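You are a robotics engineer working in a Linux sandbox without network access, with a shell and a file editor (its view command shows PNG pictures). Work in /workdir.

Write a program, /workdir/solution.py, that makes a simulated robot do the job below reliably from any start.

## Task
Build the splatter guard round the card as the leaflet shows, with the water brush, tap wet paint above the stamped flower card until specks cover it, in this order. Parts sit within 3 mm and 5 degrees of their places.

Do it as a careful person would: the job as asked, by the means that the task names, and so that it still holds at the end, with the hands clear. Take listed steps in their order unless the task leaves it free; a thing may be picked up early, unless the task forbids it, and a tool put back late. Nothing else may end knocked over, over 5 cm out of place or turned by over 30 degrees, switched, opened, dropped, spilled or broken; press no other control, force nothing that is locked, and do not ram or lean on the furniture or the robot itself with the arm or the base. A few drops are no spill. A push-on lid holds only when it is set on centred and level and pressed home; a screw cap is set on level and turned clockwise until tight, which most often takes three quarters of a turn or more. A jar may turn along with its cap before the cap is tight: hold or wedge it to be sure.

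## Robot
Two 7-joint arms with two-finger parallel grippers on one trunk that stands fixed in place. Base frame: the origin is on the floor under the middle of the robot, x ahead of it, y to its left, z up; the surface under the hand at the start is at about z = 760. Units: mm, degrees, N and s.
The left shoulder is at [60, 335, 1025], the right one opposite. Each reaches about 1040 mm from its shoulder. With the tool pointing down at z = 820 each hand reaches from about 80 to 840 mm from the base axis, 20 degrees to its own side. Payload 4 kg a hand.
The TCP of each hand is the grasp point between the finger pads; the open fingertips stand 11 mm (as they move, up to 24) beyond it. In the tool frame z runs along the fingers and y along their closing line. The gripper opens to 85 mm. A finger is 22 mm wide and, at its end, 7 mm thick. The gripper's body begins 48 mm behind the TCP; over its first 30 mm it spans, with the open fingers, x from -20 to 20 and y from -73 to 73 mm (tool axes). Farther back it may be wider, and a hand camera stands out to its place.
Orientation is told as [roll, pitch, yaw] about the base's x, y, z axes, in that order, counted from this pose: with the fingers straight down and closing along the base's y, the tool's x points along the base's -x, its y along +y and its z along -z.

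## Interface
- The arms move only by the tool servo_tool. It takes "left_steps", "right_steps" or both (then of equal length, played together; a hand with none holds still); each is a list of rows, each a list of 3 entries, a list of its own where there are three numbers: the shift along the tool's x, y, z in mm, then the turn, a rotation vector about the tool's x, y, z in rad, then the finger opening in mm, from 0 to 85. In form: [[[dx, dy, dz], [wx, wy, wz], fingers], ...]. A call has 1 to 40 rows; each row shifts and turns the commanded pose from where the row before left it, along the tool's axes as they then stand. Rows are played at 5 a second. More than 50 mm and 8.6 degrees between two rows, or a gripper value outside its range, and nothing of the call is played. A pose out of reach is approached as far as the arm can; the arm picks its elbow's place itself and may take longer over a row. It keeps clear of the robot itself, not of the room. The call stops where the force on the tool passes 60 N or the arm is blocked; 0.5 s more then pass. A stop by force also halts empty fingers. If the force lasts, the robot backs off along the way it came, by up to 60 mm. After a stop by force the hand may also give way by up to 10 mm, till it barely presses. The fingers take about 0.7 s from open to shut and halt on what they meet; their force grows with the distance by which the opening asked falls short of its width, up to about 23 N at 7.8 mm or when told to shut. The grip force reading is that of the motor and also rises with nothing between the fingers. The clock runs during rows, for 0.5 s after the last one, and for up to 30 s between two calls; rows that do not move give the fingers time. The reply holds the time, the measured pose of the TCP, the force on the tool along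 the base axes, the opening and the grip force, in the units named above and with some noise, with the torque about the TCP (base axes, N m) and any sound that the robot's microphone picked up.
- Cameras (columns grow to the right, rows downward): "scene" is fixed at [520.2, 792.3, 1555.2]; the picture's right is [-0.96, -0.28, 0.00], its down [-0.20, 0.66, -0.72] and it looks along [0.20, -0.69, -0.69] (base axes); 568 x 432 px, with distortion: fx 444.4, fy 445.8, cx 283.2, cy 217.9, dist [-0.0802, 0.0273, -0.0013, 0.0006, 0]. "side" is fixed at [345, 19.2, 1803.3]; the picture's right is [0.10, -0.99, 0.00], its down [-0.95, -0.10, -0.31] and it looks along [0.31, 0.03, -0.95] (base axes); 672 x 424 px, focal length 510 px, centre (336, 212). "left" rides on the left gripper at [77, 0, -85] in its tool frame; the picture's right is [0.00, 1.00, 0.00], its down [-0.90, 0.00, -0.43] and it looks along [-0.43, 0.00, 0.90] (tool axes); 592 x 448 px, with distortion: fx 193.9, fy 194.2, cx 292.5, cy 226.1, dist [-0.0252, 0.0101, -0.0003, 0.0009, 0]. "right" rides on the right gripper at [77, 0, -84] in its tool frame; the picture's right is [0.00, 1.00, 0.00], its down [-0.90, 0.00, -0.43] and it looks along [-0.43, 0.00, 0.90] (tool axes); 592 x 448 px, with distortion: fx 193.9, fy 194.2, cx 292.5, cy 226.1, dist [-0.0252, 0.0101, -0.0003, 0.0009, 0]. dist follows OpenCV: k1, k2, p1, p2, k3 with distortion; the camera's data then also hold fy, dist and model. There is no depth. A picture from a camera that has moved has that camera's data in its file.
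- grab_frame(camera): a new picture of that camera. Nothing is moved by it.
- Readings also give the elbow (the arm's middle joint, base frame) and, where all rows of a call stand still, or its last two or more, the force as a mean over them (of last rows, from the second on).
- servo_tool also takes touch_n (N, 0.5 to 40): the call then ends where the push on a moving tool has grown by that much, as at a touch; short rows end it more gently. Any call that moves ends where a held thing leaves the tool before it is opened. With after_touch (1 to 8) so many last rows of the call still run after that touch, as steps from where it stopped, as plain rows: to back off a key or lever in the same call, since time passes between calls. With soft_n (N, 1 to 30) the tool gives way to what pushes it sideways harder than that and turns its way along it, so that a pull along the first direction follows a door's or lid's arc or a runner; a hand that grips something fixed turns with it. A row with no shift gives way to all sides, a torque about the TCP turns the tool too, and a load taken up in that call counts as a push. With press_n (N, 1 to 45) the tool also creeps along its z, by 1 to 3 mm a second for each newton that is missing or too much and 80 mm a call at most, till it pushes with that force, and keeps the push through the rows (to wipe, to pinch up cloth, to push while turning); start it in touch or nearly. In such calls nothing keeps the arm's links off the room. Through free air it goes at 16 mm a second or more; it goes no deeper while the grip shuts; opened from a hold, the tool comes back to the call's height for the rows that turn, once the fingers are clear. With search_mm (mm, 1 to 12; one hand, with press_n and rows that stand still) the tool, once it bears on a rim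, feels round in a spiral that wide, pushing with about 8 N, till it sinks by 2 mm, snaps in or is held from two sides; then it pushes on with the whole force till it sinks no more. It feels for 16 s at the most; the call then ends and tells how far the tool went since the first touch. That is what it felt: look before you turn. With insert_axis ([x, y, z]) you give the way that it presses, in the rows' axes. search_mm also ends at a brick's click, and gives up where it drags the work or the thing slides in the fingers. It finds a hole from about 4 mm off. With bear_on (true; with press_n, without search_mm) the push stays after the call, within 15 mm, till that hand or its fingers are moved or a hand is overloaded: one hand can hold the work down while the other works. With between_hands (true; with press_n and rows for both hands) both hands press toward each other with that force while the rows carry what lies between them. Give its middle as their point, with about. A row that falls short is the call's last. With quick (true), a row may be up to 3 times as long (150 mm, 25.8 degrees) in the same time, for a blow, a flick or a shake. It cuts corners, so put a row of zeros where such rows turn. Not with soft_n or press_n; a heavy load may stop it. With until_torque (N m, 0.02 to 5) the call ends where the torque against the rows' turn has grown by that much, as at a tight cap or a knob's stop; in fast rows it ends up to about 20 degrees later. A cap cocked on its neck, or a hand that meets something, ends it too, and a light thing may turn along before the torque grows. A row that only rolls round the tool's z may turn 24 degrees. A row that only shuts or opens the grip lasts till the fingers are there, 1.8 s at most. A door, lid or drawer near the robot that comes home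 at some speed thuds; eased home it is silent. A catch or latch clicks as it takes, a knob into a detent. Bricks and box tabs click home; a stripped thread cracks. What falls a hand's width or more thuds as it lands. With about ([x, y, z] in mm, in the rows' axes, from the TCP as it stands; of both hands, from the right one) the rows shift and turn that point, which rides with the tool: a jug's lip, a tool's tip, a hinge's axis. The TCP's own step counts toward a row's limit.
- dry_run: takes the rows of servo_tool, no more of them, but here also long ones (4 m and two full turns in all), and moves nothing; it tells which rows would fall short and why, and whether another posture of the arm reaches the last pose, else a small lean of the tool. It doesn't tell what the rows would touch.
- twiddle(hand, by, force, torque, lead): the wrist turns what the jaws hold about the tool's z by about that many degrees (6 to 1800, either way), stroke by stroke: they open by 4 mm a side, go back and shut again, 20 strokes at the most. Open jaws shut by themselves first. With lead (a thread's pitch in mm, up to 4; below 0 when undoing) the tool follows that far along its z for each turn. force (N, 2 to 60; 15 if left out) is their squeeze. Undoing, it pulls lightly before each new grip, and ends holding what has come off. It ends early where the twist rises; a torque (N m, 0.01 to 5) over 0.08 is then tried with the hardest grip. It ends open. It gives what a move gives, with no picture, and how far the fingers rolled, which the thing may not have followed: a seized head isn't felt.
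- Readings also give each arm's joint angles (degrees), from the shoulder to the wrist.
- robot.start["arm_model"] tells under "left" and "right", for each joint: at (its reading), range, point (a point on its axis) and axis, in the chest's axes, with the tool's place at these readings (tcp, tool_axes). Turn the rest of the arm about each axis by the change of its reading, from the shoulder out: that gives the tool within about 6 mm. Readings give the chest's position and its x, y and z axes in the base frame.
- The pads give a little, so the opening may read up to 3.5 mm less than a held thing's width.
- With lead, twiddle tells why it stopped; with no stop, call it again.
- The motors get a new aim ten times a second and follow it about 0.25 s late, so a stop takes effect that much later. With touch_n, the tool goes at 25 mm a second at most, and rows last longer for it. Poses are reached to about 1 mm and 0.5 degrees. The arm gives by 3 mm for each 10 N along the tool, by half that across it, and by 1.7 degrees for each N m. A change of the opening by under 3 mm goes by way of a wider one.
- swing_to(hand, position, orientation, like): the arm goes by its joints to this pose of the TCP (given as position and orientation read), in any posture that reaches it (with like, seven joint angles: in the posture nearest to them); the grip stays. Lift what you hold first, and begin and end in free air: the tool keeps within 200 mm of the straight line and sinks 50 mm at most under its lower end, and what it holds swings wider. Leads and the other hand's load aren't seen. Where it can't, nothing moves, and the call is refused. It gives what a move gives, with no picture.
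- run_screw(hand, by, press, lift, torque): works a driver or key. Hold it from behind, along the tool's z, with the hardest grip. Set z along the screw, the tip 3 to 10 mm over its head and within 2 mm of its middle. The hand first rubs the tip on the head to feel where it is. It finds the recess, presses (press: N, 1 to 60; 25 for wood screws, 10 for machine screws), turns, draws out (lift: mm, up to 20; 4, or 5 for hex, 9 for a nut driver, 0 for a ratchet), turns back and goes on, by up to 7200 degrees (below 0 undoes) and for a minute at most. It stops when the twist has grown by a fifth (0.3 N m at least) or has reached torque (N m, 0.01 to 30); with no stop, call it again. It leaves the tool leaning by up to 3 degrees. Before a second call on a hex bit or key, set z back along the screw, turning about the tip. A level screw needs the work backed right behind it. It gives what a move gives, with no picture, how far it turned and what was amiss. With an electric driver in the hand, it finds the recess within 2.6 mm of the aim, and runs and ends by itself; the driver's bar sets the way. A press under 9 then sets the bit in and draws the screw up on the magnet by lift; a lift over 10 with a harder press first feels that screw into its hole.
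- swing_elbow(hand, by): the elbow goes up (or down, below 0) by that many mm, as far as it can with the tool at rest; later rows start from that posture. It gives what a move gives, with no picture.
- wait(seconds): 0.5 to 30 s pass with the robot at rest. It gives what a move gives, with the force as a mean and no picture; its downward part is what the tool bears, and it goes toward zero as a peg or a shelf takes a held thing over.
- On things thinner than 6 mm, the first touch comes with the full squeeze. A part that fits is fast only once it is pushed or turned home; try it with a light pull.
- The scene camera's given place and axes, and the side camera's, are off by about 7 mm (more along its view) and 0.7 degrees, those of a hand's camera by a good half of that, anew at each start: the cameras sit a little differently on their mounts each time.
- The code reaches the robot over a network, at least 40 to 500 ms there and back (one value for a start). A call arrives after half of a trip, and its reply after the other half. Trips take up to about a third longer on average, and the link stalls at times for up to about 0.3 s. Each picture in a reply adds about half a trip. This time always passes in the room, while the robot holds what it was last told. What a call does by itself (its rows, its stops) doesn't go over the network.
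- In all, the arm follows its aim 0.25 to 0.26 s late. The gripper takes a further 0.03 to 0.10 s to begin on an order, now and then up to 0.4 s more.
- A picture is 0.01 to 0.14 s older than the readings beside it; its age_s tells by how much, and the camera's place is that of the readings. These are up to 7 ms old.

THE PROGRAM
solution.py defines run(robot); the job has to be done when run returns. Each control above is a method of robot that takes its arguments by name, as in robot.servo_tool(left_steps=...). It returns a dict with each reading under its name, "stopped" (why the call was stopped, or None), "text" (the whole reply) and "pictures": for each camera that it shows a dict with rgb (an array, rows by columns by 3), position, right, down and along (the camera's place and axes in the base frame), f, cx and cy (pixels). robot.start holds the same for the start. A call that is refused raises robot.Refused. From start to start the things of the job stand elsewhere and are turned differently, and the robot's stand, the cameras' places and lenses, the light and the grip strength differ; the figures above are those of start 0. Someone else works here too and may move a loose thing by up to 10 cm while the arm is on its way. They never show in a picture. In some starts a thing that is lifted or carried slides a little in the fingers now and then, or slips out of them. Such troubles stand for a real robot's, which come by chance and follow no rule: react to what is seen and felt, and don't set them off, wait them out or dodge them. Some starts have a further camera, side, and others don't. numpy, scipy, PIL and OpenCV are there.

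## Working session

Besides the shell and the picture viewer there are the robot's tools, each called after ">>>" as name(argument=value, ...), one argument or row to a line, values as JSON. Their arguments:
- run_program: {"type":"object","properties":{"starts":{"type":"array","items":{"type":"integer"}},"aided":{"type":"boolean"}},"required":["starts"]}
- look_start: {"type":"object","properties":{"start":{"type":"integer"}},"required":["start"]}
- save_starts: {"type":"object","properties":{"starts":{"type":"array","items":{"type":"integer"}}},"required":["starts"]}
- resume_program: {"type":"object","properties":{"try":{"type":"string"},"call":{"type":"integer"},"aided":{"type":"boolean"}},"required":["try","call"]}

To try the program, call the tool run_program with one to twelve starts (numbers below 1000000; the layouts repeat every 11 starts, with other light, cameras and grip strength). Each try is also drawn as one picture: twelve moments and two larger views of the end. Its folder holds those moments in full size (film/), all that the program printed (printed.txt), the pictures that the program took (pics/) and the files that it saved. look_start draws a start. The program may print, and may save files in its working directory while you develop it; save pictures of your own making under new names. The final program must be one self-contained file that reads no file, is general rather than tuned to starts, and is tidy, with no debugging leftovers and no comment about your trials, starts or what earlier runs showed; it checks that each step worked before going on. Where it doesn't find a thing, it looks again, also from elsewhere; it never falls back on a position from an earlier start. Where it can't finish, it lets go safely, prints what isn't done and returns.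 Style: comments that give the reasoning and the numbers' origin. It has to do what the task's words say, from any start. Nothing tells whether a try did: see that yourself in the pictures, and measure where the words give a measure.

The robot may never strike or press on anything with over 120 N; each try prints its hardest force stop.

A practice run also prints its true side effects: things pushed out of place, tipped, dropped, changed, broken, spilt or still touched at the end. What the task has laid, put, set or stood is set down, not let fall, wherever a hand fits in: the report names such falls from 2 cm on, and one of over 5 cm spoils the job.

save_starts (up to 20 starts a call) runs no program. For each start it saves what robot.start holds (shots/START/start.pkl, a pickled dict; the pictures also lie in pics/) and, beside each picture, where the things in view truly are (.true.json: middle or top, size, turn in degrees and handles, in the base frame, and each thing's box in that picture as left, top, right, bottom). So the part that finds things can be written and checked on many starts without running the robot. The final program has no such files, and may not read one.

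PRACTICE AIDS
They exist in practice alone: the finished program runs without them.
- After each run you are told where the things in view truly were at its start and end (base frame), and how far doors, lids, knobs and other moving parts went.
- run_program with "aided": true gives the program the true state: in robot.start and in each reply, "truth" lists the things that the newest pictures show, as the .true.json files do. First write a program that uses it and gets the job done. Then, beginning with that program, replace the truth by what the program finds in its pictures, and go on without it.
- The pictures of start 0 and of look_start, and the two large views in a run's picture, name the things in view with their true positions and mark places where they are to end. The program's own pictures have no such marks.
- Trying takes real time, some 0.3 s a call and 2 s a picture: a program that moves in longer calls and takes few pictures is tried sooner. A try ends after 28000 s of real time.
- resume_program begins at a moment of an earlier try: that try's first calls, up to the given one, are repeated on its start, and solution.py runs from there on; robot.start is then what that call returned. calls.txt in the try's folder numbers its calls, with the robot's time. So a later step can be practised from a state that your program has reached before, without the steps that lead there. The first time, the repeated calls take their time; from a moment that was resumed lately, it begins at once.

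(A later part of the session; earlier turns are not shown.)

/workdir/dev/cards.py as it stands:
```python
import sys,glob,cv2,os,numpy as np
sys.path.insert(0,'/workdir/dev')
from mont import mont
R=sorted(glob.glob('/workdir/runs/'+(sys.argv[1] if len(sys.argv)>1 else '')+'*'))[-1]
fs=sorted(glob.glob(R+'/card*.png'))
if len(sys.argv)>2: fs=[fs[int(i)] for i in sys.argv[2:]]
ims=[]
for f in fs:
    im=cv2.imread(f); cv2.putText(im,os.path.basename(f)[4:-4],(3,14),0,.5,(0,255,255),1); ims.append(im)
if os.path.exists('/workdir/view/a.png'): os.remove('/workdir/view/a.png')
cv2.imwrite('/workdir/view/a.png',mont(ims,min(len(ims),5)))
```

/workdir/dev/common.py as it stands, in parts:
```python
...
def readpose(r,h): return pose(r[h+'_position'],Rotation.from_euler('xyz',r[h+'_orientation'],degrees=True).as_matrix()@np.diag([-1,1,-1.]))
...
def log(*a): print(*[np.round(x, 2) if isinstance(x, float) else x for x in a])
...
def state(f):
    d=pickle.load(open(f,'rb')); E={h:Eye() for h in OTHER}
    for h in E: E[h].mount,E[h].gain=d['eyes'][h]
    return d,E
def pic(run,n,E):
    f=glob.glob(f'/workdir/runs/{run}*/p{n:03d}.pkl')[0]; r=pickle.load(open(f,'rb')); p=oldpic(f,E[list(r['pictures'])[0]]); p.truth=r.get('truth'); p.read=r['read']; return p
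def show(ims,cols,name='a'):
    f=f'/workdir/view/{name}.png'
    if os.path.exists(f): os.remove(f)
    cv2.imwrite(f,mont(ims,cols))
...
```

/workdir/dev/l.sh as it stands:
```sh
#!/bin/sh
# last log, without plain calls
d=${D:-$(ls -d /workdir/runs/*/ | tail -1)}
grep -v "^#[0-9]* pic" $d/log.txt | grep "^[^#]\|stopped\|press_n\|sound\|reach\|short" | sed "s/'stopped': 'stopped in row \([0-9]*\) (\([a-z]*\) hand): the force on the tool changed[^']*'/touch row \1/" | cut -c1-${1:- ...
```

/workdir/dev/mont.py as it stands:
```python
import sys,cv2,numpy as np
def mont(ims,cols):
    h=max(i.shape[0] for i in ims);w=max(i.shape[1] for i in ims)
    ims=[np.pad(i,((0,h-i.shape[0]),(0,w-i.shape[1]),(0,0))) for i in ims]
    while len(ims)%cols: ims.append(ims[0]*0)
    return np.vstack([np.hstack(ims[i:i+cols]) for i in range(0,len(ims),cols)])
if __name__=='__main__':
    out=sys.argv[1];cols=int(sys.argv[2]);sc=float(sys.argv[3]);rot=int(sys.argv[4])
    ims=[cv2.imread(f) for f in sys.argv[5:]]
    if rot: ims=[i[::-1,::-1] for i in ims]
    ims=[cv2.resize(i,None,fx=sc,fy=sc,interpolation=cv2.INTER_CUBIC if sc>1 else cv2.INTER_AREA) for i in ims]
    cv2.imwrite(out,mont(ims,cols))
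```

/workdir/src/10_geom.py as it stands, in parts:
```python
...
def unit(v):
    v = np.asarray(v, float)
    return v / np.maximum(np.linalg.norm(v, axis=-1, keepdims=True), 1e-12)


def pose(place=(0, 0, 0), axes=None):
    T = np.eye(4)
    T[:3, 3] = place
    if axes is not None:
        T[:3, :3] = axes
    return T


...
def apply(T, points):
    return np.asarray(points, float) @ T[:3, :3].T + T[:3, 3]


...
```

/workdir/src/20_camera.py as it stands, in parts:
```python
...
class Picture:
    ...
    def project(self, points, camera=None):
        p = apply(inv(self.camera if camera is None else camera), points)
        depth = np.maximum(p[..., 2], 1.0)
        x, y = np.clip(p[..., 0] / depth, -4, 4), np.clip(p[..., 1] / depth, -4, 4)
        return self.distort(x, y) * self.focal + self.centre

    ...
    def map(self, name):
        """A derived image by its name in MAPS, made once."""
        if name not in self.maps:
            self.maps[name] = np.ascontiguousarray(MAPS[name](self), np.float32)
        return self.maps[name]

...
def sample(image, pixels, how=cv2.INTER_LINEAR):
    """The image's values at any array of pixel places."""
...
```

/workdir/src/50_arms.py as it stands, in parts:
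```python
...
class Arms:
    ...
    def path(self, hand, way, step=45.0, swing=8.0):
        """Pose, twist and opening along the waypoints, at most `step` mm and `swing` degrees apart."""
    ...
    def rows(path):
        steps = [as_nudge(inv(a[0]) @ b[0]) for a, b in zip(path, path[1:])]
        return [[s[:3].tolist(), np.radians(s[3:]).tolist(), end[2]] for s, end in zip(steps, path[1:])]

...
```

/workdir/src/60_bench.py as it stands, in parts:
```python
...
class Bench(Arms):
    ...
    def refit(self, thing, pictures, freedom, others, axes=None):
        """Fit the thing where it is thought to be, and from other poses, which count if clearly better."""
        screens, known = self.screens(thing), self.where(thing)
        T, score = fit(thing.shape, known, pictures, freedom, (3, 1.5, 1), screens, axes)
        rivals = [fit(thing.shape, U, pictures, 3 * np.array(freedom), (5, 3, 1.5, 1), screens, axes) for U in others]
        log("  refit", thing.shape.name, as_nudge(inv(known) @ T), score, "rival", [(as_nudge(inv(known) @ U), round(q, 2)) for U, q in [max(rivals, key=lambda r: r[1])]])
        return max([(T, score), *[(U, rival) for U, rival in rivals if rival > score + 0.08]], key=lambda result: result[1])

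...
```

>>> resume_program(
  try="054_start17",
  call=208,
  aided=true,
)

```text
start 17: the program ran to its end; ended at 1061 s after 284 calls; force stops 0; side effects: none; picture: runs/060_start17/film.png
truly, at the start (base frame, mm): grooved post middle [547.0, -291.0, 801.0], turned -94.0 degrees; long guard panel middle [588.0, -38.0, 805.0], turned -1.0 degrees; grooved post middle [567.0, -150.0, 810.0], turned -134.0 degrees; long guard panel middle [587.0, -76.0, 805.0], turned -1.0 degrees; short guard panel middle [582.0, -114.0, 798.0], turned -1.0 degrees; wooden guard brace middle [580.0, -203.0, 774.0], turned -1.0 degrees; wooden tapping rod middle [580.0, -239.0, 786.0], turned -91.0 degrees; water brush middle [610.0, 66.0, 770.0], turned 90.0 degrees; stamped flower card middle [643.0, 228.0, 763.0], its own corners [[535.0, 272.0, 763.0], [536.0, 183.0, 763.0], [752.0, 185.0, 763.0], [751.0, 273.0, 763.0]], 100% lying open; water brush head middle [540.0, 66.0, 770.0], turned 90.0 degrees; sponge middle [745.0, -375.0, 776.0]; small project board middle [582.0, -138.0, 773.0], turned -91.0 degrees; paper towel middle [775.0, -230.0, 760.0], its own corners [[721.0, -169.0, 760.0], [710.0, -279.0, 760.0], [829.0, -291.0, 760.0], [840.0, -182.0, 760.0]], 100% lying open; water jug middle [890.0, -360.0, 832.0], turned -30.0 degrees; cutting mat middle [701.0, 300.0, 761.0], turned -90.0 degrees
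truly, at the end (base frame, mm): grooved post middle [776.0, 149.0, 808.0], turned 1.0 degrees; long guard panel middle [663.0, 307.0, 799.0], turned 1.0 degrees; grooved post middle [774.0, 309.0, 808.0], turned -89.0 degrees; long guard panel middle [664.0, 147.0, 799.0], turned 1.0 degrees; short guard panel middle [774.0, 228.0, 806.0], turned 91.0 degrees; wooden guard brace middle [775.0, 228.0, 842.0], turned -89.0 degrees; wooden tapping rod middle [595.0, 227.0, 823.0], turned -180.0 degrees; water brush middle [612.0, 64.0, 770.0], turned 90.0 degrees; stamped flower card middle [643.0, 228.0, 763.0], its own corners [[535.0, 272.0, 763.0], [536.0, 183.0, 763.0], [752.0, 185.0, 763.0], [751.0, 273.0, 763.0]], 100% lying open; water brush head middle [542.0, 65.0, 770.0], turned 90.0 degrees; cutting mat middle [701.0, 300.0, 761.0], turned -90.0 degrees; green guard rail middle [775.0, 229.0, 770.0], turned -89.0 degrees; rinse jar middle [800.0, -100.0, 801.0], turned -90.0 degrees; brush cover middle [856.0, 44.0, 771.0], turned 20.0 degrees; small project board middle [582.0, -138.0, 773.0], turned -91.0 degrees; splatter guard leaflet middle [884.0, 310.0, 902.0], turned -90.0 degrees
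truly, parts that move: water brush tuft turns from 0 (shut) to 65 (open) degrees: 0 at the start, 0 to 0.4 on the way, 0.4 at the end
```

```bash
cd /workdir; dev/l.sh 330 | grep -v "refit\|SAVED" | uniq | sed 's/array//g'; python3 dev/cards.py
```

```text
plan brush 0.0 [('[-23.9   0.    0.5] rpy[180.  -89.9   0. ]', 29)]
  tap pose (-40, 125) 130
  nozzle -2.0 1.3802874
  crept 2.18 3.67 TRUE (([ 0.24, -0.56,  1.21]), ([101.67,  -1.1 ,  -1.02])) 5.6
===== load 0
  tap pose (-40, 125) 130
  pinch right 11.65 2.6 11.8
  pinch left 11.65 5.1 13.3
  nozzle -1.0 1.3112133
  crept -0.66 0.93 TRUE (([-0.15,  0.03,  0.45]), ([100.7 ,  -1.04,   0.35])) 4.8
  tap pose (-20, 0) 155
  nozzle -3.5 1.2848945
  crept -4.26 0.56 TRUE (([-0.45, -0.14, -0.65]), ([101.23,   0.71,  -0.67])) 4.9
  tap pose (-50, 0) 130
  nozzle 5.5 0.9726372
  crept -8.9 -0.08 TRUE (([-0.53,  0.28, -1.2 ]), ([100.52,   0.02,   0.64])) 4.8
===== load 1
  tap pose (-40, 125) 130
  pinch right 11.65 3.7 12.3
  pinch left 11.65 4.0 13.3
  pinch left 11.35 5.5 13.3
  nozzle -1.0 1.2865307
  crept 0.41 1.16 TRUE (([-0.17, -0.28,  0.35]), ([101.03,   0.59,  -0.03])) 6.3
  specks 37 new 37 x [ 1  4  7  0 10  9  1  0  2  3  0  0] y [ 5  7 10  7  3  5] cells [[0, 3, 8, 0, 1, 0], [0, 2, 10, 1, 4, 0], [5, 2, 1, 0, 0, 0]] shares [[5, 4, 9, 9, 9, 0], [1, 4, 9, 9, 9, 9], [6, 4, 9, 9, 9, 9]]
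  tap pose (0, 8) 160
  nozzle -0.5 0.91716146
  crept -3.81 8.14 TRUE (([-0.74,  0.01,  0.56]), ([100.26,   0.26,  -0.26])) 6.3
  tap pose (-40, 125) 130
  pinch right 11.35 3.2 12.3
  pinch left 11.35 6.1 13.1
  nozzle -1.5 0.98921394
  crept 1.42 0.45 TRUE (([ 0.81, -0.6 ,  0.62]), ([102.23,  -0.64,   0.05])) 5.7
  tap pose (-50, -8) 130
  nozzle 5.0 1.6108544
  crept -3.51 2.76 TRUE (([-0.05,  0.07,  2.08]), ([101.74,  -0.65,  -0.97])) 6.5
===== load 2
  tap pose (-40, 125) 130
  pinch right 11.35 4.6 12.7
  pinch left 11.35 5.3 13.2
  nozzle -1.0 1.4259522
  crept -0.83 1.59 TRUE (([-0.02,  0.01,  1.01]), ([100.78,   0.79,  -0.58])) 5.2
  specks 82 new 50 x [ 0  3  6  0 11  8 13  2  3  1  1  2] y [ 7  9  6 13  6  9] cells [[0, 5, 11, 5, 3, 0], [1, 4, 14, 8, 5, 2], [7, 3, 9, 3, 1, 1]] shares [[5, 4, 9, 9, 9, 0], [0, 4, 9, 9, 9, 9], [6, 4, 8, 9, 9, 9]]
  tap pose (-20, 8) 155
  nozzle 0.0 1.1683903
  crept -5.15 6.7 TRUE (([-0.42, -0.27, -0.23]), ([100.89,   0.38,  -0.35])) 5.4
  tap pose (-40, 125) 130
  pinch right 11.35 2.6 12.0
  pinch left 11.35 4.5 13.3
  pinch left 11.15 6.4 13.3
  nozzle -1.0 1.026001
  crept -0.21 1.38 TRUE (([ 0.71, -0.32,  0.5 ]), ([100.76,  -0.93,   0.12])) 6.6
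  tap pose (-50, -16) 130
  nozzle 0.5 1.1472626
  crept -3.14 -1.34 TRUE (([-0.17,  0.12,  0.08]), ([100.62,  -0.25,  -0.22])) 6.6
===== load 3
  tap pose (-40, 125) 130
  pinch right 11.15 3.2 11.7
  pinch left 11.15 7.4 13.1
  pinch left 11.53 5.1 13.1
  nozzle -1.0 1.3665814
  crept 0.21 0.72 TRUE (([0.02, 0.21, 0.03]), ([101.67,  -0.97,  -0.41])) 4.4
  specks 104 new 27 x [0 6 1 0 7 6 2 0 4 0 0 1] y [9 7 1 3 3 4] cells [[4, 6, 16, 6, 6, 0], [2, 4, 17, 8, 5, 2], [8, 3, 12, 3, 1, 1]] shares [[5, 4, 9, 9, 9, 0], [1, 4, 8, 9, 9, 9], [6, 4, 8, 9, 9, 9]]
  tap pose (-10, 16) 160
  nozzle -3.0 0.91768146
  crept -5.31 4.2 TRUE (([-0.46, -0.17, -1.88]), ([100.44,  -0.61,   0.31])) 4.8
  tap pose (-30, 0) 130
  nozzle 0.5 1.0729082
  crept -10.07 9.16 TRUE (([-0.07,  0.32, -0.73]), ([100.36,   0.12,   0.22])) 4.1
===== load 4
  tap pose (-40, 125) 130
  pinch right 11.53 2.5 12.1
  pinch left 11.53 4.7 13.2
  nozzle -1.0 1.4161265
  crept 0.29 1.29 TRUE (([0.09, 0.28, 0.43]), ([101.51,   0.2 ,  -0.53])) 5.0
  specks 132 new 83 x [ 0  0  1  0 14 25 17  8  6  6  3  3] y [13 15 17 16  8 13] cells [[4, 6, 23, 9, 5, 0], [0, 5, 25, 11, 6, 4], [5, 4, 15, 7, 1, 2]] shares [[5, 4, 8, 9, 9, 0], [0, 4, 8, 9, 9, 9], [6, 4, 8, 9, 9, 9]]
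  tap pose (-20, 8) 155
  nozzle 1.0 1.3009887
  crept -6.78 5.92 TRUE (([-2.48, -0.27,  1.11]), ([98.94,  0.12,  1.79])) 5.2
  tap pose (-20, 8) 155
  nozzle -17.0 0.7909858
  crept 11.01 6.62 TRUE (([15.92,  0.02, -0.17]), ([117.34,  -0.3 ,  -2.79])) 5.4
===== load 5
  tap pose (-40, 125) 130
  pinch right 11.53 3.5 12.6
  pinch left 11.53 5.6 13.2
  nozzle 18.5 1.3734672
  crept -18.15 -1.72 TRUE (([-2.23,  0.49, -0.78]), ([98.94,  1.17,  1.58])) 4.8
  specks 139 new 48 x [ 0  1  1  0  8 10  9  8  1  4  4  2] y [ 7  9 12  9  3  8] cells [[4, 6, 21, 13, 8, 0], [1, 4, 17, 14, 8, 6], [6, 3, 17, 7, 2, 2]] shares [[5, 4, 9, 9, 9, 0], [0, 4, 7, 9, 9, 9], [6, 4, 9, 9, 9, 9]]
  tap pose (-20, 16) 155
  nozzle -2.5 0.87906814
  crept -20.45 2.63 TRUE (([ 0.31, -0.37, -1.46]), ([101.71,   0.18,   1.77])) 4.5
  tap pose (-40, 125) 130
  pinch right 11.53 2.4 12.3
  pinch left 11.53 4.7 13.1
  nozzle -1.0 0.9328561
  crept 0.11 1.39 TRUE (([0.41, 0.24, 0.94]), ([101.25,  -0.73,  -0.29])) 4.8
  tap pose (-30, 8) 130
  nozzle -3.5 1.0133941
  crept -2.78 5.84 TRUE (([-0.78, -0.36, -1.65]), ([101.08,  -0.03,   1.5 ])) 4.6
===== load 6
  tap pose (-40, 125) 130
  pinch right 11.53 3.3 12.4
  pinch left 11.53 4.8 13.4
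  nozzle -1.0 1.4029849
  crept -0.47 0.98 TRUE (([-0.29,  0.16,  0.9 ]), ([101.31,   0.47,  -0.52])) 5.2
  specks 153 new 27 x [0 3 4 0 2 5 4 1 3 2 3 0] y [1 2 7 9 3 5] cells [[4, 6, 20, 13, 8, 0], [1, 7, 13, 16, 11, 9], [10, 4, 18, 7, 3, 3]] shares [[5, 4, 7, 9, 9, 0], [0, 4, 5, 9, 9, 9], [6, 4, 8, 9, 9, 9]]
  tap pose (-20, 16) 155
  nozzle -3.5 1.1111374
  crept -4.64 2.33 TRUE (([ 1.3 , -0.03, -1.83]), ([102.37,  -0.75,   2.93])) 5.1
  tap pose (-40, 0) 130
  nozzle 0.5 1.2048576
  crept -9.62 5.74 TRUE (([-0.22,  0.08, -0.66]), ([101.46,   0.05,  -0.15])) 5.3
===== load 7
  tap pose (-40, 125) 130
  pinch right 11.53 4.4 12.0
  pinch left 11.53 4.5 13.3
  pinch left 11.33 7.3 13.3
  pinch left 11.69 3.9 13.3
  pinch left 11.37 5.5 13.3
  nozzle -1.0 1.3375144
  crept -0.4 0.61 TRUE (([-0.04, -0.17,  0.51]), ([101.57,   0.  ,  -0.43])) 5.2
  specks 169 new 24 x [0 2 2 0 3 4 6 3 1 3 0 0] y [5 3 0 4 6 6] cells [[5, 6, 14, 18, 9, 0], [1, 7, 16, 17, 12, 9], [10, 6, 22, 10, 4, 3]] shares [[5, 4, 5, 9, 9, 0], [0, 4, 6, 9, 9, 9], [6, 4, 8, 9, 9, 9]]
plan brush 2.38 [('[-24.3  -0.1  -2.4] rpy[180.  -89.6   0.1]', 29), ('[ 52.  -12.5  14.9] rpy[140.   0. 180.]', 29)]
  pinch right 11.37 7.7 13.2
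  tight route right -1.65
  guard [-1.28 -0.81 -0.04  0.   -0.01  0.83] 0.73
  right sees [-0.53  0.46 -0.04] 0.63
  sits left post [ 0.97  0.41  0.28  0.4   0.26 -0.53] 0.43 TRUE (([ 0.4 ,  0.01, -0.5 ]), -89.0, 0, [775.0, 229.0, 770.0])
  sits right post [0.46 0.39 0.07 0.09 0.48 0.05] 0.74 TRUE (([-0.4 , -0.01, -0.5 ]), 1.0, 0, [775.0, 229.0, 770.0])
  sits back [ 0.    0.47 -0.07  0.06 -0.04 -0.26] 0.98 TRUE (([-1.02, -0.98, -0.5 ]), 91.0, 0, [775.0, 229.0, 770.0])
  sits left side [ 0.94  1.28  0.07  0.19 -0.15 -0.21] 0.68 TRUE (([-0.32, -0.06, -0.5 ]), 1.0, 0, [775.0, 229.0, 770.0])
  sits right side [-0.4   1.33  0.26 -0.13  0.08 -0.52] 0.7 TRUE (([-2.11, -0.05, -0.5 ]), 1.0, 0, [775.0, 229.0, 770.0])
  sits top [-0.23 -0.41 -0.44 -0.89 -0.09  0.11] 0.93 TRUE (([-0.02, -1.  ,  0.  ]), -89.0, 0, [775.0, 229.0, 770.0])
  sits bar [ 0.65 -0.55 -0.19  0.07 -0.24 -0.5 ] 0.72 TRUE (([-0.01,  1.14,  0.5 ]), -180.0, 90, [775.0, 229.0, 770.0])
```

```bash
cd /workdir; python3 - <<'E'
import cv2,glob,sys,numpy as np
sys.path.insert(0,'dev')
from mont import mont
fs=sorted(glob.glob('runs/060*/card*.png')); print(fs)
cv2.imwrite('view/a.png',mont([cv2.imread(fs[i])[:,60:-60] for i in (0,1,2,3,6)],5))
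E
grep "quick" runs/060_start17/log.txt | sed "s/F\[[^]]*\]//g; s/ \[[^]]*\]  w[0-9.]*//g" | cut -c1-150; grep -B1 "quick" runs/060_start17/log.txt | grep -o "^#[0-9]* t[0-9.]*" | tr '\n' ' '
```

```text
['runs/060_start17/card255.png', 'runs/060_start17/card295.png', 'runs/060_start17/card338.png', 'runs/060_start17/card368.png', 'runs/060_start17/card397.png', 'runs/060_start17/card437.png', 'runs/060_start17/card470.png']
#233 t530.6  L15 q[-62, 55, -33, 115, -73, 56, 143] e1270 R15 q[91, 82, 79, 94, -162, 40, -12] e1078 {'quick': 1.0}  
#237 t537.7  L15 q[-69, 66, -36, 120, -73, 55, 156] e1198 R15 q[95, 85, 79, 99, -166, 40, -12] e1054 {'quick': 1.0}  
#262 t592.3  L15 q[-65, 58, -42, 111, -66, 49, 135] e1251 R15 q[33, 61, -33, 88, -24, -48, -59] e1233 {'quick': 1.0}  
#278 t619.5  L15 q[-70, 63, -43, 121, -69, 44, 148] e1222 R15 q[34, 62, -34, 97, -22, -58, -63] e1229 {'quick': 1.0}  
#302 t672.2  L15 q[-72, 63, -50, 114, -60, 42, 133] e1218 R15 q[23, 72, -58, 91, -22, -59, -38] e1160 {'quick': 1.0}  
#319 t700.6  L15 q[-74, 67, -51, 121, -63, 36, 143] e1194 R15 q[22, 73, -57, 98, -18, -66, -42] e1150 {'quick': 1.0}  
#345 t754.8  L15 q[-72, 62, -50, 112, -59, 43, 131] e1222 R15 q[22, 75, -63, 88, -21, -59, -32] e1140 {'quick': 1.0}  
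#349 t762.0  L15 q[-70, 60, -47, 115, -58, 40, 132] e1238 R15 q[21, 77, -62, 93, -18, -64, -36] e1128 {'quick': 1.0}  
#375 t817.1  L15 q[-71, 62, -49, 114, -60, 43, 133] e1228 R15 q[21, 76, -64, 90, -21, -62, -31] e1135 {'quick': 1.0}  
#379 t824.3  L15 q[-72, 61, -48, 114, -61, 44, 133] e1234 R15 q[21, 75, -64, 91, -21, -62, -32] e1137 {'quick': 1.0}  
#404 t877.6  L15 q[-75, 63, -49, 113, -57, 46, 132] e1218 R15 q[21, 77, -66, 89, -21, -62, -29] e1127 {'quick': 1.0}  
#420 t904.5  L15 q[-73, 66, -49, 115, -60, 40, 137] e1198 R15 q[21, 79, -65, 91, -18, -64, -32] e1109 {'quick': 1.0}  
#444 t956.0  L15 q[-71, 61, -47, 113, -60, 45, 133] e1235 R15 q[20, 79, -70, 89, -20, -63, -26] e1111 {'quick': 1.0}  
#448 t963.3  L15 q[-72, 64, -47, 117, -62, 41, 139] e1215 R15 q[20, 81, -69, 94, -17, -68, -29] e1094 {'quick': 1.0}  
#232 t526.4 #233 t530.6 #236 t533.8 #237 t537.7 #261 t588.1 #262 t592.3 #277 t615.2 #278 t619.5 #301 t668.1 #302 t672.2 #318 t696.5 #319 t700.6 #344 t750.8 #345 t754.8 #348 t758.0 #349 t762.0 #374 t813.1 #375 t817.1 #378 t820.2 #379 t824.3 #403 t873.7 #404 t877.6 #419 t900.5 #420 t904.5 #443 t952.0 #444 t956.0 #447 t959.2 #448 t963.3 
```

View /workdir/view/a.png

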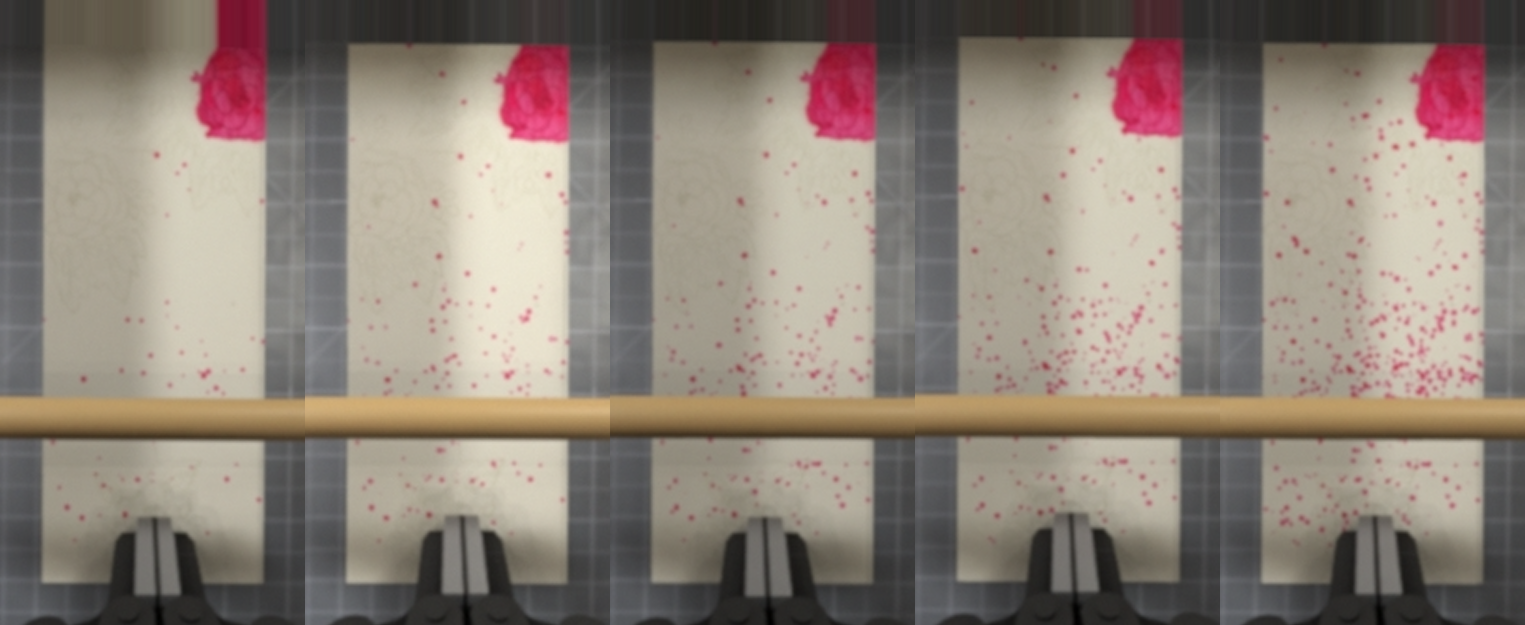

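View /workdir/runs/060_start17/film.png

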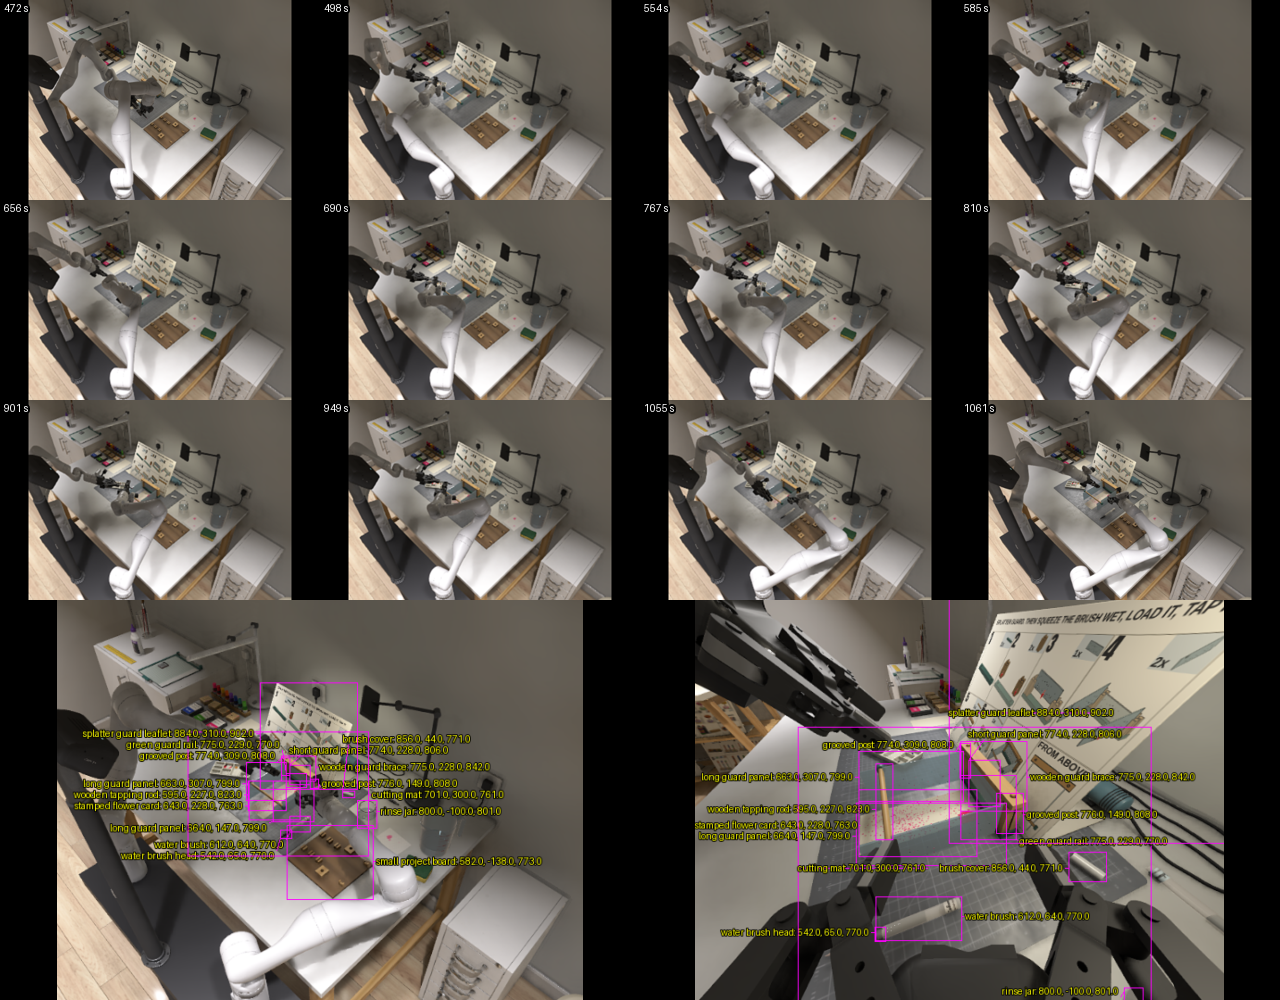

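```bash
cd /workdir; cat > dev/t_noz.py <<'E'
exec(open('/workdir/dev/common.py').read())
import re
d,E=state('/workdir/runs/059_start17/load_213.state'); L=open('runs/060_start17/log.txt').read()
ns=[int(x) for x in re.findall(r'#(\d+) pic right.*\n(?:  refit.*\n)+  nozzle',L)]; rows=[]; rng=np.random.default_rng(0); res=collections.defaultdict(list)
for n in ns:
    p=pic('060',n,E); tr={t['name']:np.array(t['centre']) for t in p.truth}
    b,f=tr['water brush'],tr['water brush tuft']; H=readpose(p.read,'left')
    x=unit(f-b); y=unit(H[:3,1]-x*(x@H[:3,1])); T=pose(b,np.column_stack([x,y,np.cross(x,y)]))
    G=np.stack(np.meshgrid(np.arange(30,125,.2),[0],np.arange(-7,7,.2),indexing='ij'),-1)[:,0].transpose(1,0,2)
    rows.append((255*np.clip(sample(p.map('balanced'),p.project(apply(T,G)))/255,0,1)**.6).astype(np.uint8)[...,::-1].copy())
    for dz in (-2.5,-1.5,0,1.5,2.5):
        xs=np.arange(-25,25,.5)
        for name,aft,lat in (('old',5,[0]),('long',10,[0]),('lat',5,[-2,-1,0,1,2]),('longlat',9,[-2,-1,0,1,2])):
            line=apply(T,np.outer(93.5+xs,X)[:,None,None]+np.outer(np.array(lat)+dz,Z)[:,None]+np.outer(np.arange(-11,aft)+.5,X))
            red=sample(p.map('log'),p.project(line))[...,0]
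            for nm,rise in ((name,red[...,11:].mean(2)-red[...,:11].mean(2)),(name+'abs',red[...,11:].mean(2)-2*red[...,:11].mean(2))):
                rise=rise.max(1); res[nm].append((xs[rise.argmax()],rise[abs(xs)<3].max()-rise[abs(xs)>7].max()))
for k,v in res.items(): v=np.array(v); print(k,(abs(v[:,0])>2.5).sum(),np.median(v[:,0]),np.percentile(v[:,1],[0,5,50]))
show(rows,3)
E
python3 dev/t_noz.py
```

```text
old 42 0.0 [-1.41 -1.13  0.33]
oldabs 48 -1.0 [-2.51 -2.15  0.66]
long 42 -0.5 [-1.61 -1.27  0.34]
longabs 57 -2.0 [-2.91 -2.47  0.61]
lat 8 0.0 [-0.28  0.    0.41]
latabs 2 -0.5 [0.21 0.44 0.88]
longlat 4 0.0 [-0.22  0.06  0.4 ]
longlatabs 5 -0.5 [0.15 0.41 0.82]
```

View /workdir/view/a.png

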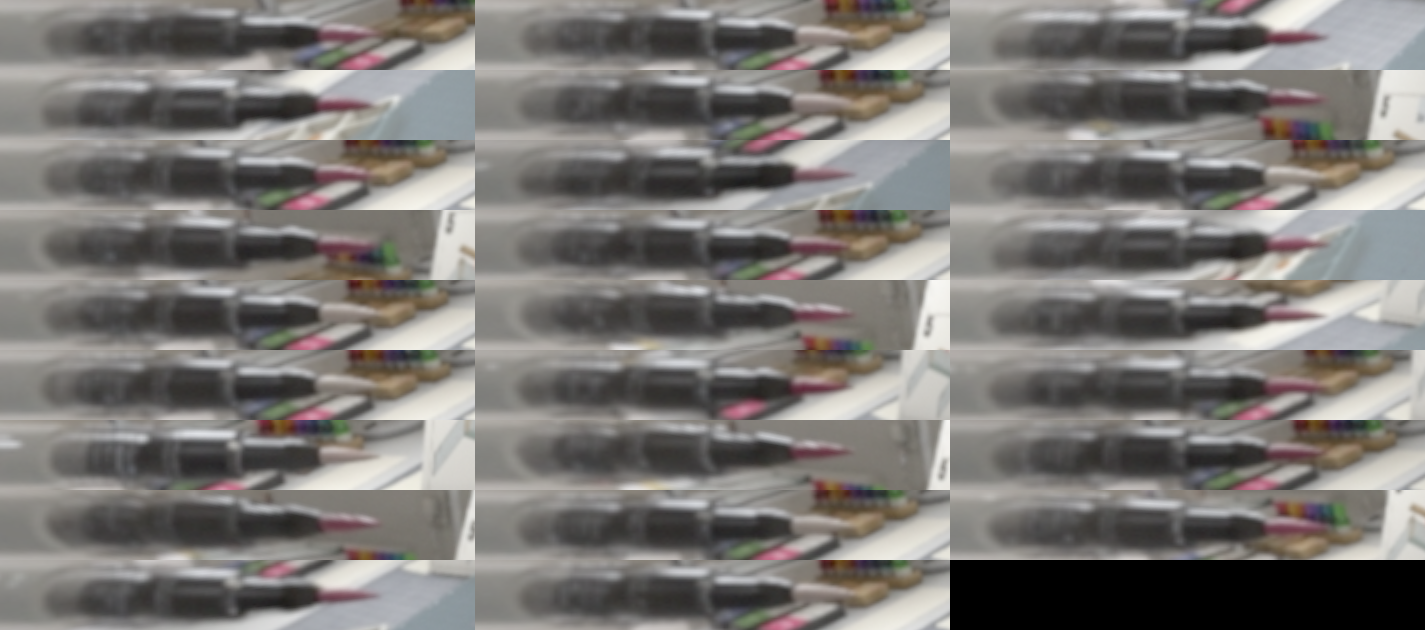

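```bash
cd /workdir; ls; wc -l src/* dev/*.py; cat dev/mk.sh; cat src/80_paint.py
```

```text
__pycache__
dev
old
pics
runs
shots
solution.py
src
start0
view
   111 src/10_geom.py
   279 src/20_camera.py
   184 src/30_shape.py
    83 src/35_search.py
    89 src/40_parts.py
    26 src/45_rests.py
   169 src/50_arms.py
    81 src/55_grasps.py
   389 src/60_bench.py
   164 src/70_survey.py
   176 src/75_build.py
   197 src/80_paint.py
    37 dev/base0.py
    82 dev/br.py
    16 dev/cam0.py
    11 dev/card.py
    11 dev/cards.py
    20 dev/collect.py
    42 dev/common.py
    66 dev/devkit.py
     6 dev/ed.py
    98 dev/job_a.py
    98 dev/lab.py
   163 dev/lib1.py
    11 dev/main_a.py
     8 dev/main_b.py
     5 dev/main_c.py
    12 dev/mont.py
    55 dev/mot1.py
    11 dev/pics.py
    17 dev/t1.py
    12 dev/t_br.py
    12 dev/t_cal.py
    27 dev/t_cal2.py
     6 dev/t_cal3.py
    15 dev/t_col.py
    65 dev/t_dim.py
    27 dev/t_dim2.py
    46 dev/t_dry.py
    39 dev/t_find.py
    19 dev/t_noz.py
    20 dev/t_p2.py
    15 dev/t_pal.py
    13 dev/t_pen.py
    20 dev/t_plan.py
    15 dev/t_rail.py
    16 dev/t_z.py
     9 dev/truths.py
     6 dev/tuft.py
  3099 total
#!/bin/sh
# mk.sh file... : dev build
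cd /workdir; cat src/[1-8]*.py dev/devkit.py "$@" > solution.py; python3 -m py_compile solution.py


# ---------------------------------------------------------------- spattering the card

# The knocks work the brush down across the pads, so it starts 3 above their middle.
PEN = jaws(tips_at((0, 0, -3), X, 13), X, -Y)
ASIDE = (-40, 125)      # from the card's middle: where a drop from the brush does no harm
TIP = 107.0         # the tuft's end in the brush's frame
# The arms follow rows at 5 a second by about half, so rows of 82 mm each way
# just carry the brush's head from one open finger to the other.
STROKE = 41 * np.array([0.5, -1, 1, -1, 1, -1, 1, -1, 1, -0.4, 0, 0, 0])
# The card is judged in 6 by 3 cells, each 34 by 26.
CELLS = plane_grid(34 * np.arange(-2.5, 3), 26 * np.arange(-1, 2), 0)[..., :2]
ENOUGH, ENOUGH_EACH = 200, 5


def on_brush(T):
    return Grasp(T, 13, 29, 0, T, True)


def fork(x):
    """The right hand round the brush's head, one finger above it and one below."""
    return jaws((x, 0, 0), Y, -Z) @ shift(z=4)


def nozzle_shift(B, picture):
    """How far the brush stands out beyond pose B, by where its black nozzle ends in the pale or red tuft."""
    xs = np.arange(-25, 25, 0.5)
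    line = apply(B, np.outer(93.5 + xs, X)[:, None] + np.outer(np.arange(-11, 5) + 0.5, X))
    red = sample(picture.map("log"), picture.project(line))[..., 0]
    rise = red[:, 11:].mean(1) - red[:, :11].mean(1)
    log("  nozzle", xs[rise.argmax()], rise.max())
    return xs[rise.argmax()] if rise.max() > 0.4 else 0.0


def spray(aim):
    """The specks to expect in each cell from one round of taps: down-strokes land short, up-strokes far."""
    spread = np.array([24, 18])
    return sum(6 * np.exp(-0.5 * (((CELLS - aim - (x, 0)) / spread) ** 2).sum(-1)) for x in (-20, 70))


class Painter(Builder):
    """The left hand holds the brush like a pen and taps its head between the open fingers of the right."""

    def __init__(self, robot):
        super().__init__(robot)
        self.specks = np.zeros(CELLS.shape[:2])
        self.loads = 0
        self.dip_depth = 0.0

    def card_frame(self):
        return level(*self.card.T[:2, 3], MAT + 0.4, heading(self.rail.T[:3, 0]))

    def dab(self, x, height):
        """The left hand's pose with the tuft over the pink paint."""
        tip = apply(self.palette.T, (x - 11, 27, 0))
        return shift(*tip[:2], MAT + height) @ turn(Y, 50) @ shift(-TIP) @ inv(self.brush.T)

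    def load_brush(self):
        """Rub the wet tuft in the paint, whose top is about 6 above the mat."""
        self.confirm(self.palette, [self.look("left")])
        rub = [self.dab(x, 5 - self.dip_depth) for x in (-2.5, 2.5) * 6]
        self.move("left", self.dab(0, 27), HOLD, *rub, self.dab(0, 50), step=10)
        self.loads += 1

    def hands_at(self, B, at=67, stroke=0.0):
        return {"left": B @ shift(z=stroke) @ inv(self.brush.T), "right": B @ shift(z=-stroke) @ fork(at)}

    def tapping_pose(self, aim):
        """The brush with its tip over the aim, as low as the guard lets the hands swing.

        Its heading suits both wrists; pitch and roll lean the stroke 20 degrees
        toward the back panel, so that paint flung upward stays within the guard.
        """
        points = self.obstacles("left", other_hand=False)
        for height in range(130, 230, 5):
            B = self.card_frame() @ level(*aim, height, -55) @ turn(Y, 11) @ turn(X, -16) @ shift(-TIP)
            ends = [self.hands_at(B, stroke=s) for s in (STROKE.min(), STROKE.max())]
            if all(self.room(T["left"], 13, points, self.brush) > 5 and self.room(T["right"], 85, points) > 5 for T in ends):
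                break
        log("  tap pose", aim, height)
        return B

    def into_fork(self, B):
        goals = self.hands_at(B)
        moves = [("right", goals["right"] @ shift(z=-90), 85), ("left", goals["left"])]
        leftward = goals["left"][1, 3] > self.aim["left"][1, 3]
        for move in moves[::-1] if leftward else moves:     # so that the arms don't cross
            self.travel(*move)
        self.move("right", goals["right"], *REST)

    def move_both(self, poses, **options):
        stopped = self.go_both({hand: [T[hand] for T in poses] + REST for hand in OTHER}, **options)
        self.check_holds()
        if stopped or any(max(apart(poses[-1][hand], self.measured(hand))) > 6 for hand in OTHER):
            raise Trouble(f"the hands were held up: {stopped or 'out of reach'}")

    def carry_to(self, B, at=67):
        """Both hands together, in equal short steps so that the head stays between the fingers."""
        now = self.where(self.brush)
        n = int(apart(now, B)[0] // 25) + 1
        self.move_both([self.hands_at(shift(*(1 - k / n) * (now - B)[:3, 3]) @ B, at) for k in range(1, n + 1)])

    def creep(self):
        """How far the brush has slid back along the pads, and down across them."""
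        pictures = [self.look(hand) for hand in OTHER]
        self.inspect(self.brush, pictures)
        self.brush.T = self.brush.T @ shift(nozzle_shift(self.where(self.brush), pictures[1]))
        back, _, down = (inv(self.brush.T) - PEN)[:3, 3]
        log("  crept", back, down, "TRUE", true_brush(self), self.last["left_finger_force"])
        return back, down

    def regrip(self, squeeze):
        """The right hand holds the head while the left grips anew, after a squeeze that wets the tuft if asked."""
        self.carry_to(self.tapping_pose(ASIDE), 58)
        self.grip("right", self.brush, on_brush(fork(58)), *([0, HOLD, HOLD] if squeeze else []))
        self.move("left", self.where(self.brush) @ PEN, *REST, step=5)
        self.grip("left", self.brush, on_brush(PEN))
        self.move("right", 85, *REST)
        self.creep()

    def tap(self, aim):
        B = self.tapping_pose(aim)
        self.carry_to(B)
        self.move_both([self.hands_at(B, stroke=s) for s in STROKE], quick=True, step=149)

    def count_specks(self):
        """Specks in each cell, from a close look through the guard's open end; hidden parts count pro rata."""
        frame = self.card_frame()
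        views = [frame @ tool((-95, 0, height), tilt, toward, toward)
                 for height in (40, 60, 90) for tilt, toward in ((25, 0), (30, 25), (40, 25), (40, 45))]
        T = self.standpoint("right", views, 0, 8)
        if T is None:
            raise Trouble("there is no view of the card")
        self.travel("right", T)
        picture = self.look("right")
        grid = apply(frame, plane_grid(np.arange(-102, 102, 0.5), np.arange(-39, 39, 0.5), 0))
        at = picture.project(grid)
        plan = np.log(np.maximum(sample(picture.map("balanced"), at, cv2.INTER_CUBIC), 1) + 6)
        red, green, _ = cv2.split(cv2.GaussianBlur(plan, (0, 0), 0.8))
        # Pink wider than 4 mm is the flower or a blot. A speck is a small spot that lacks green but not red.
        pink = (red - green > np.median(red - green) + 0.1).astype(np.uint8)
        hidden = (cv2.morphologyEx(pink, cv2.MORPH_OPEN, np.ones((9, 9), np.uint8)) > 0) | ~picture.shows(at)
        for U, boxes in self.screens():
            hidden |= ray_hits(apply(inv(U), picture.place), apply(inv(U), grid.reshape(-1, 3)), boxes).reshape(hidden.shape)
        free = ~ndimage.maximum_filter(hidden, 13)
        depth = hollow(green, 13) - 0.8 * hollow(red, 13)
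        peaks = free & (depth > 0.035) & (depth == ndimage.maximum_filter(depth, 5))
        counts, shares = (image.reshape(6, 68, 3, 52).sum((1, 3)) for image in (peaks, free / (68 * 52)))
        log_specks(self, picture, frame, grid[peaks], counts, shares)
        return np.where(shares > 0.3, counts / np.maximum(shares, 0.6), np.maximum(counts, min(counts.mean(), ENOUGH_EACH)))

    def covered(self):
        return self.specks.sum() >= ENOUGH and self.specks.min() >= ENOUGH_EACH

    def spatter(self):
        """One load of paint lasts two rounds of taps; each is aimed where the card has fewest specks."""
        self.fetch(self.brush, lambda g: 0 if g.final and g.plain[2, 0] > 0 else np.inf)
        aims = list(itertools.product(range(-80, 41, 10), range(-24, 25, 8)))
        self.into_fork(self.tapping_pose(ASIDE))
        self.creep()
        while True:
            log("===== load", self.loads); save(self, "load")
            self.regrip(squeeze=True)
            self.move("right", self.aim["right"] @ shift(z=-90), 0)
            self.travel("left", self.dab(0, 60))
            if self.loads:
                before, self.specks = self.specks.sum(), self.count_specks()
                if self.covered() or self.loads >= 7:
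                    return
                if self.specks.sum() < before + 10:     # the tuft took up no paint
                    self.dip_depth = min(self.dip_depth + 1.5, 4.5)
            self.load_brush()
            expected = self.specks
            for first_round in (True, False):
                aim = max(aims, key=lambda aim: np.log(expected + spray(aim) + 1).sum())
                expected = expected + spray(aim)
                if first_round:
                    self.into_fork(self.tapping_pose(aim))
                self.tap(aim)
                back, down = self.creep()
                if first_round and (abs(back) > 8 or not -3 < down < 6):    # at 17 down it would fall
                    self.regrip(squeeze=False)

    def put_back(self, place):
        points = self.obstacles("right", self.brush, other_hand=False)
        self.fetch(self.brush, lambda g: np.inf if g.final else self.fitness("right", place @ g.plain, g, points, 40), "right")
        self.set_down("right", place)
        self.confirm(self.brush, [self.look("right")])

    def paint(self):
        place = level(*self.brush.T[:3, 3], heading(self.brush.T[:3, 0]))
        self.persist(self.spatter)
        log("===== put back"); save(self, "put")
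        self.persist(self.put_back, place)
        if not self.covered():
            raise Trouble("some of the card has few specks")
```

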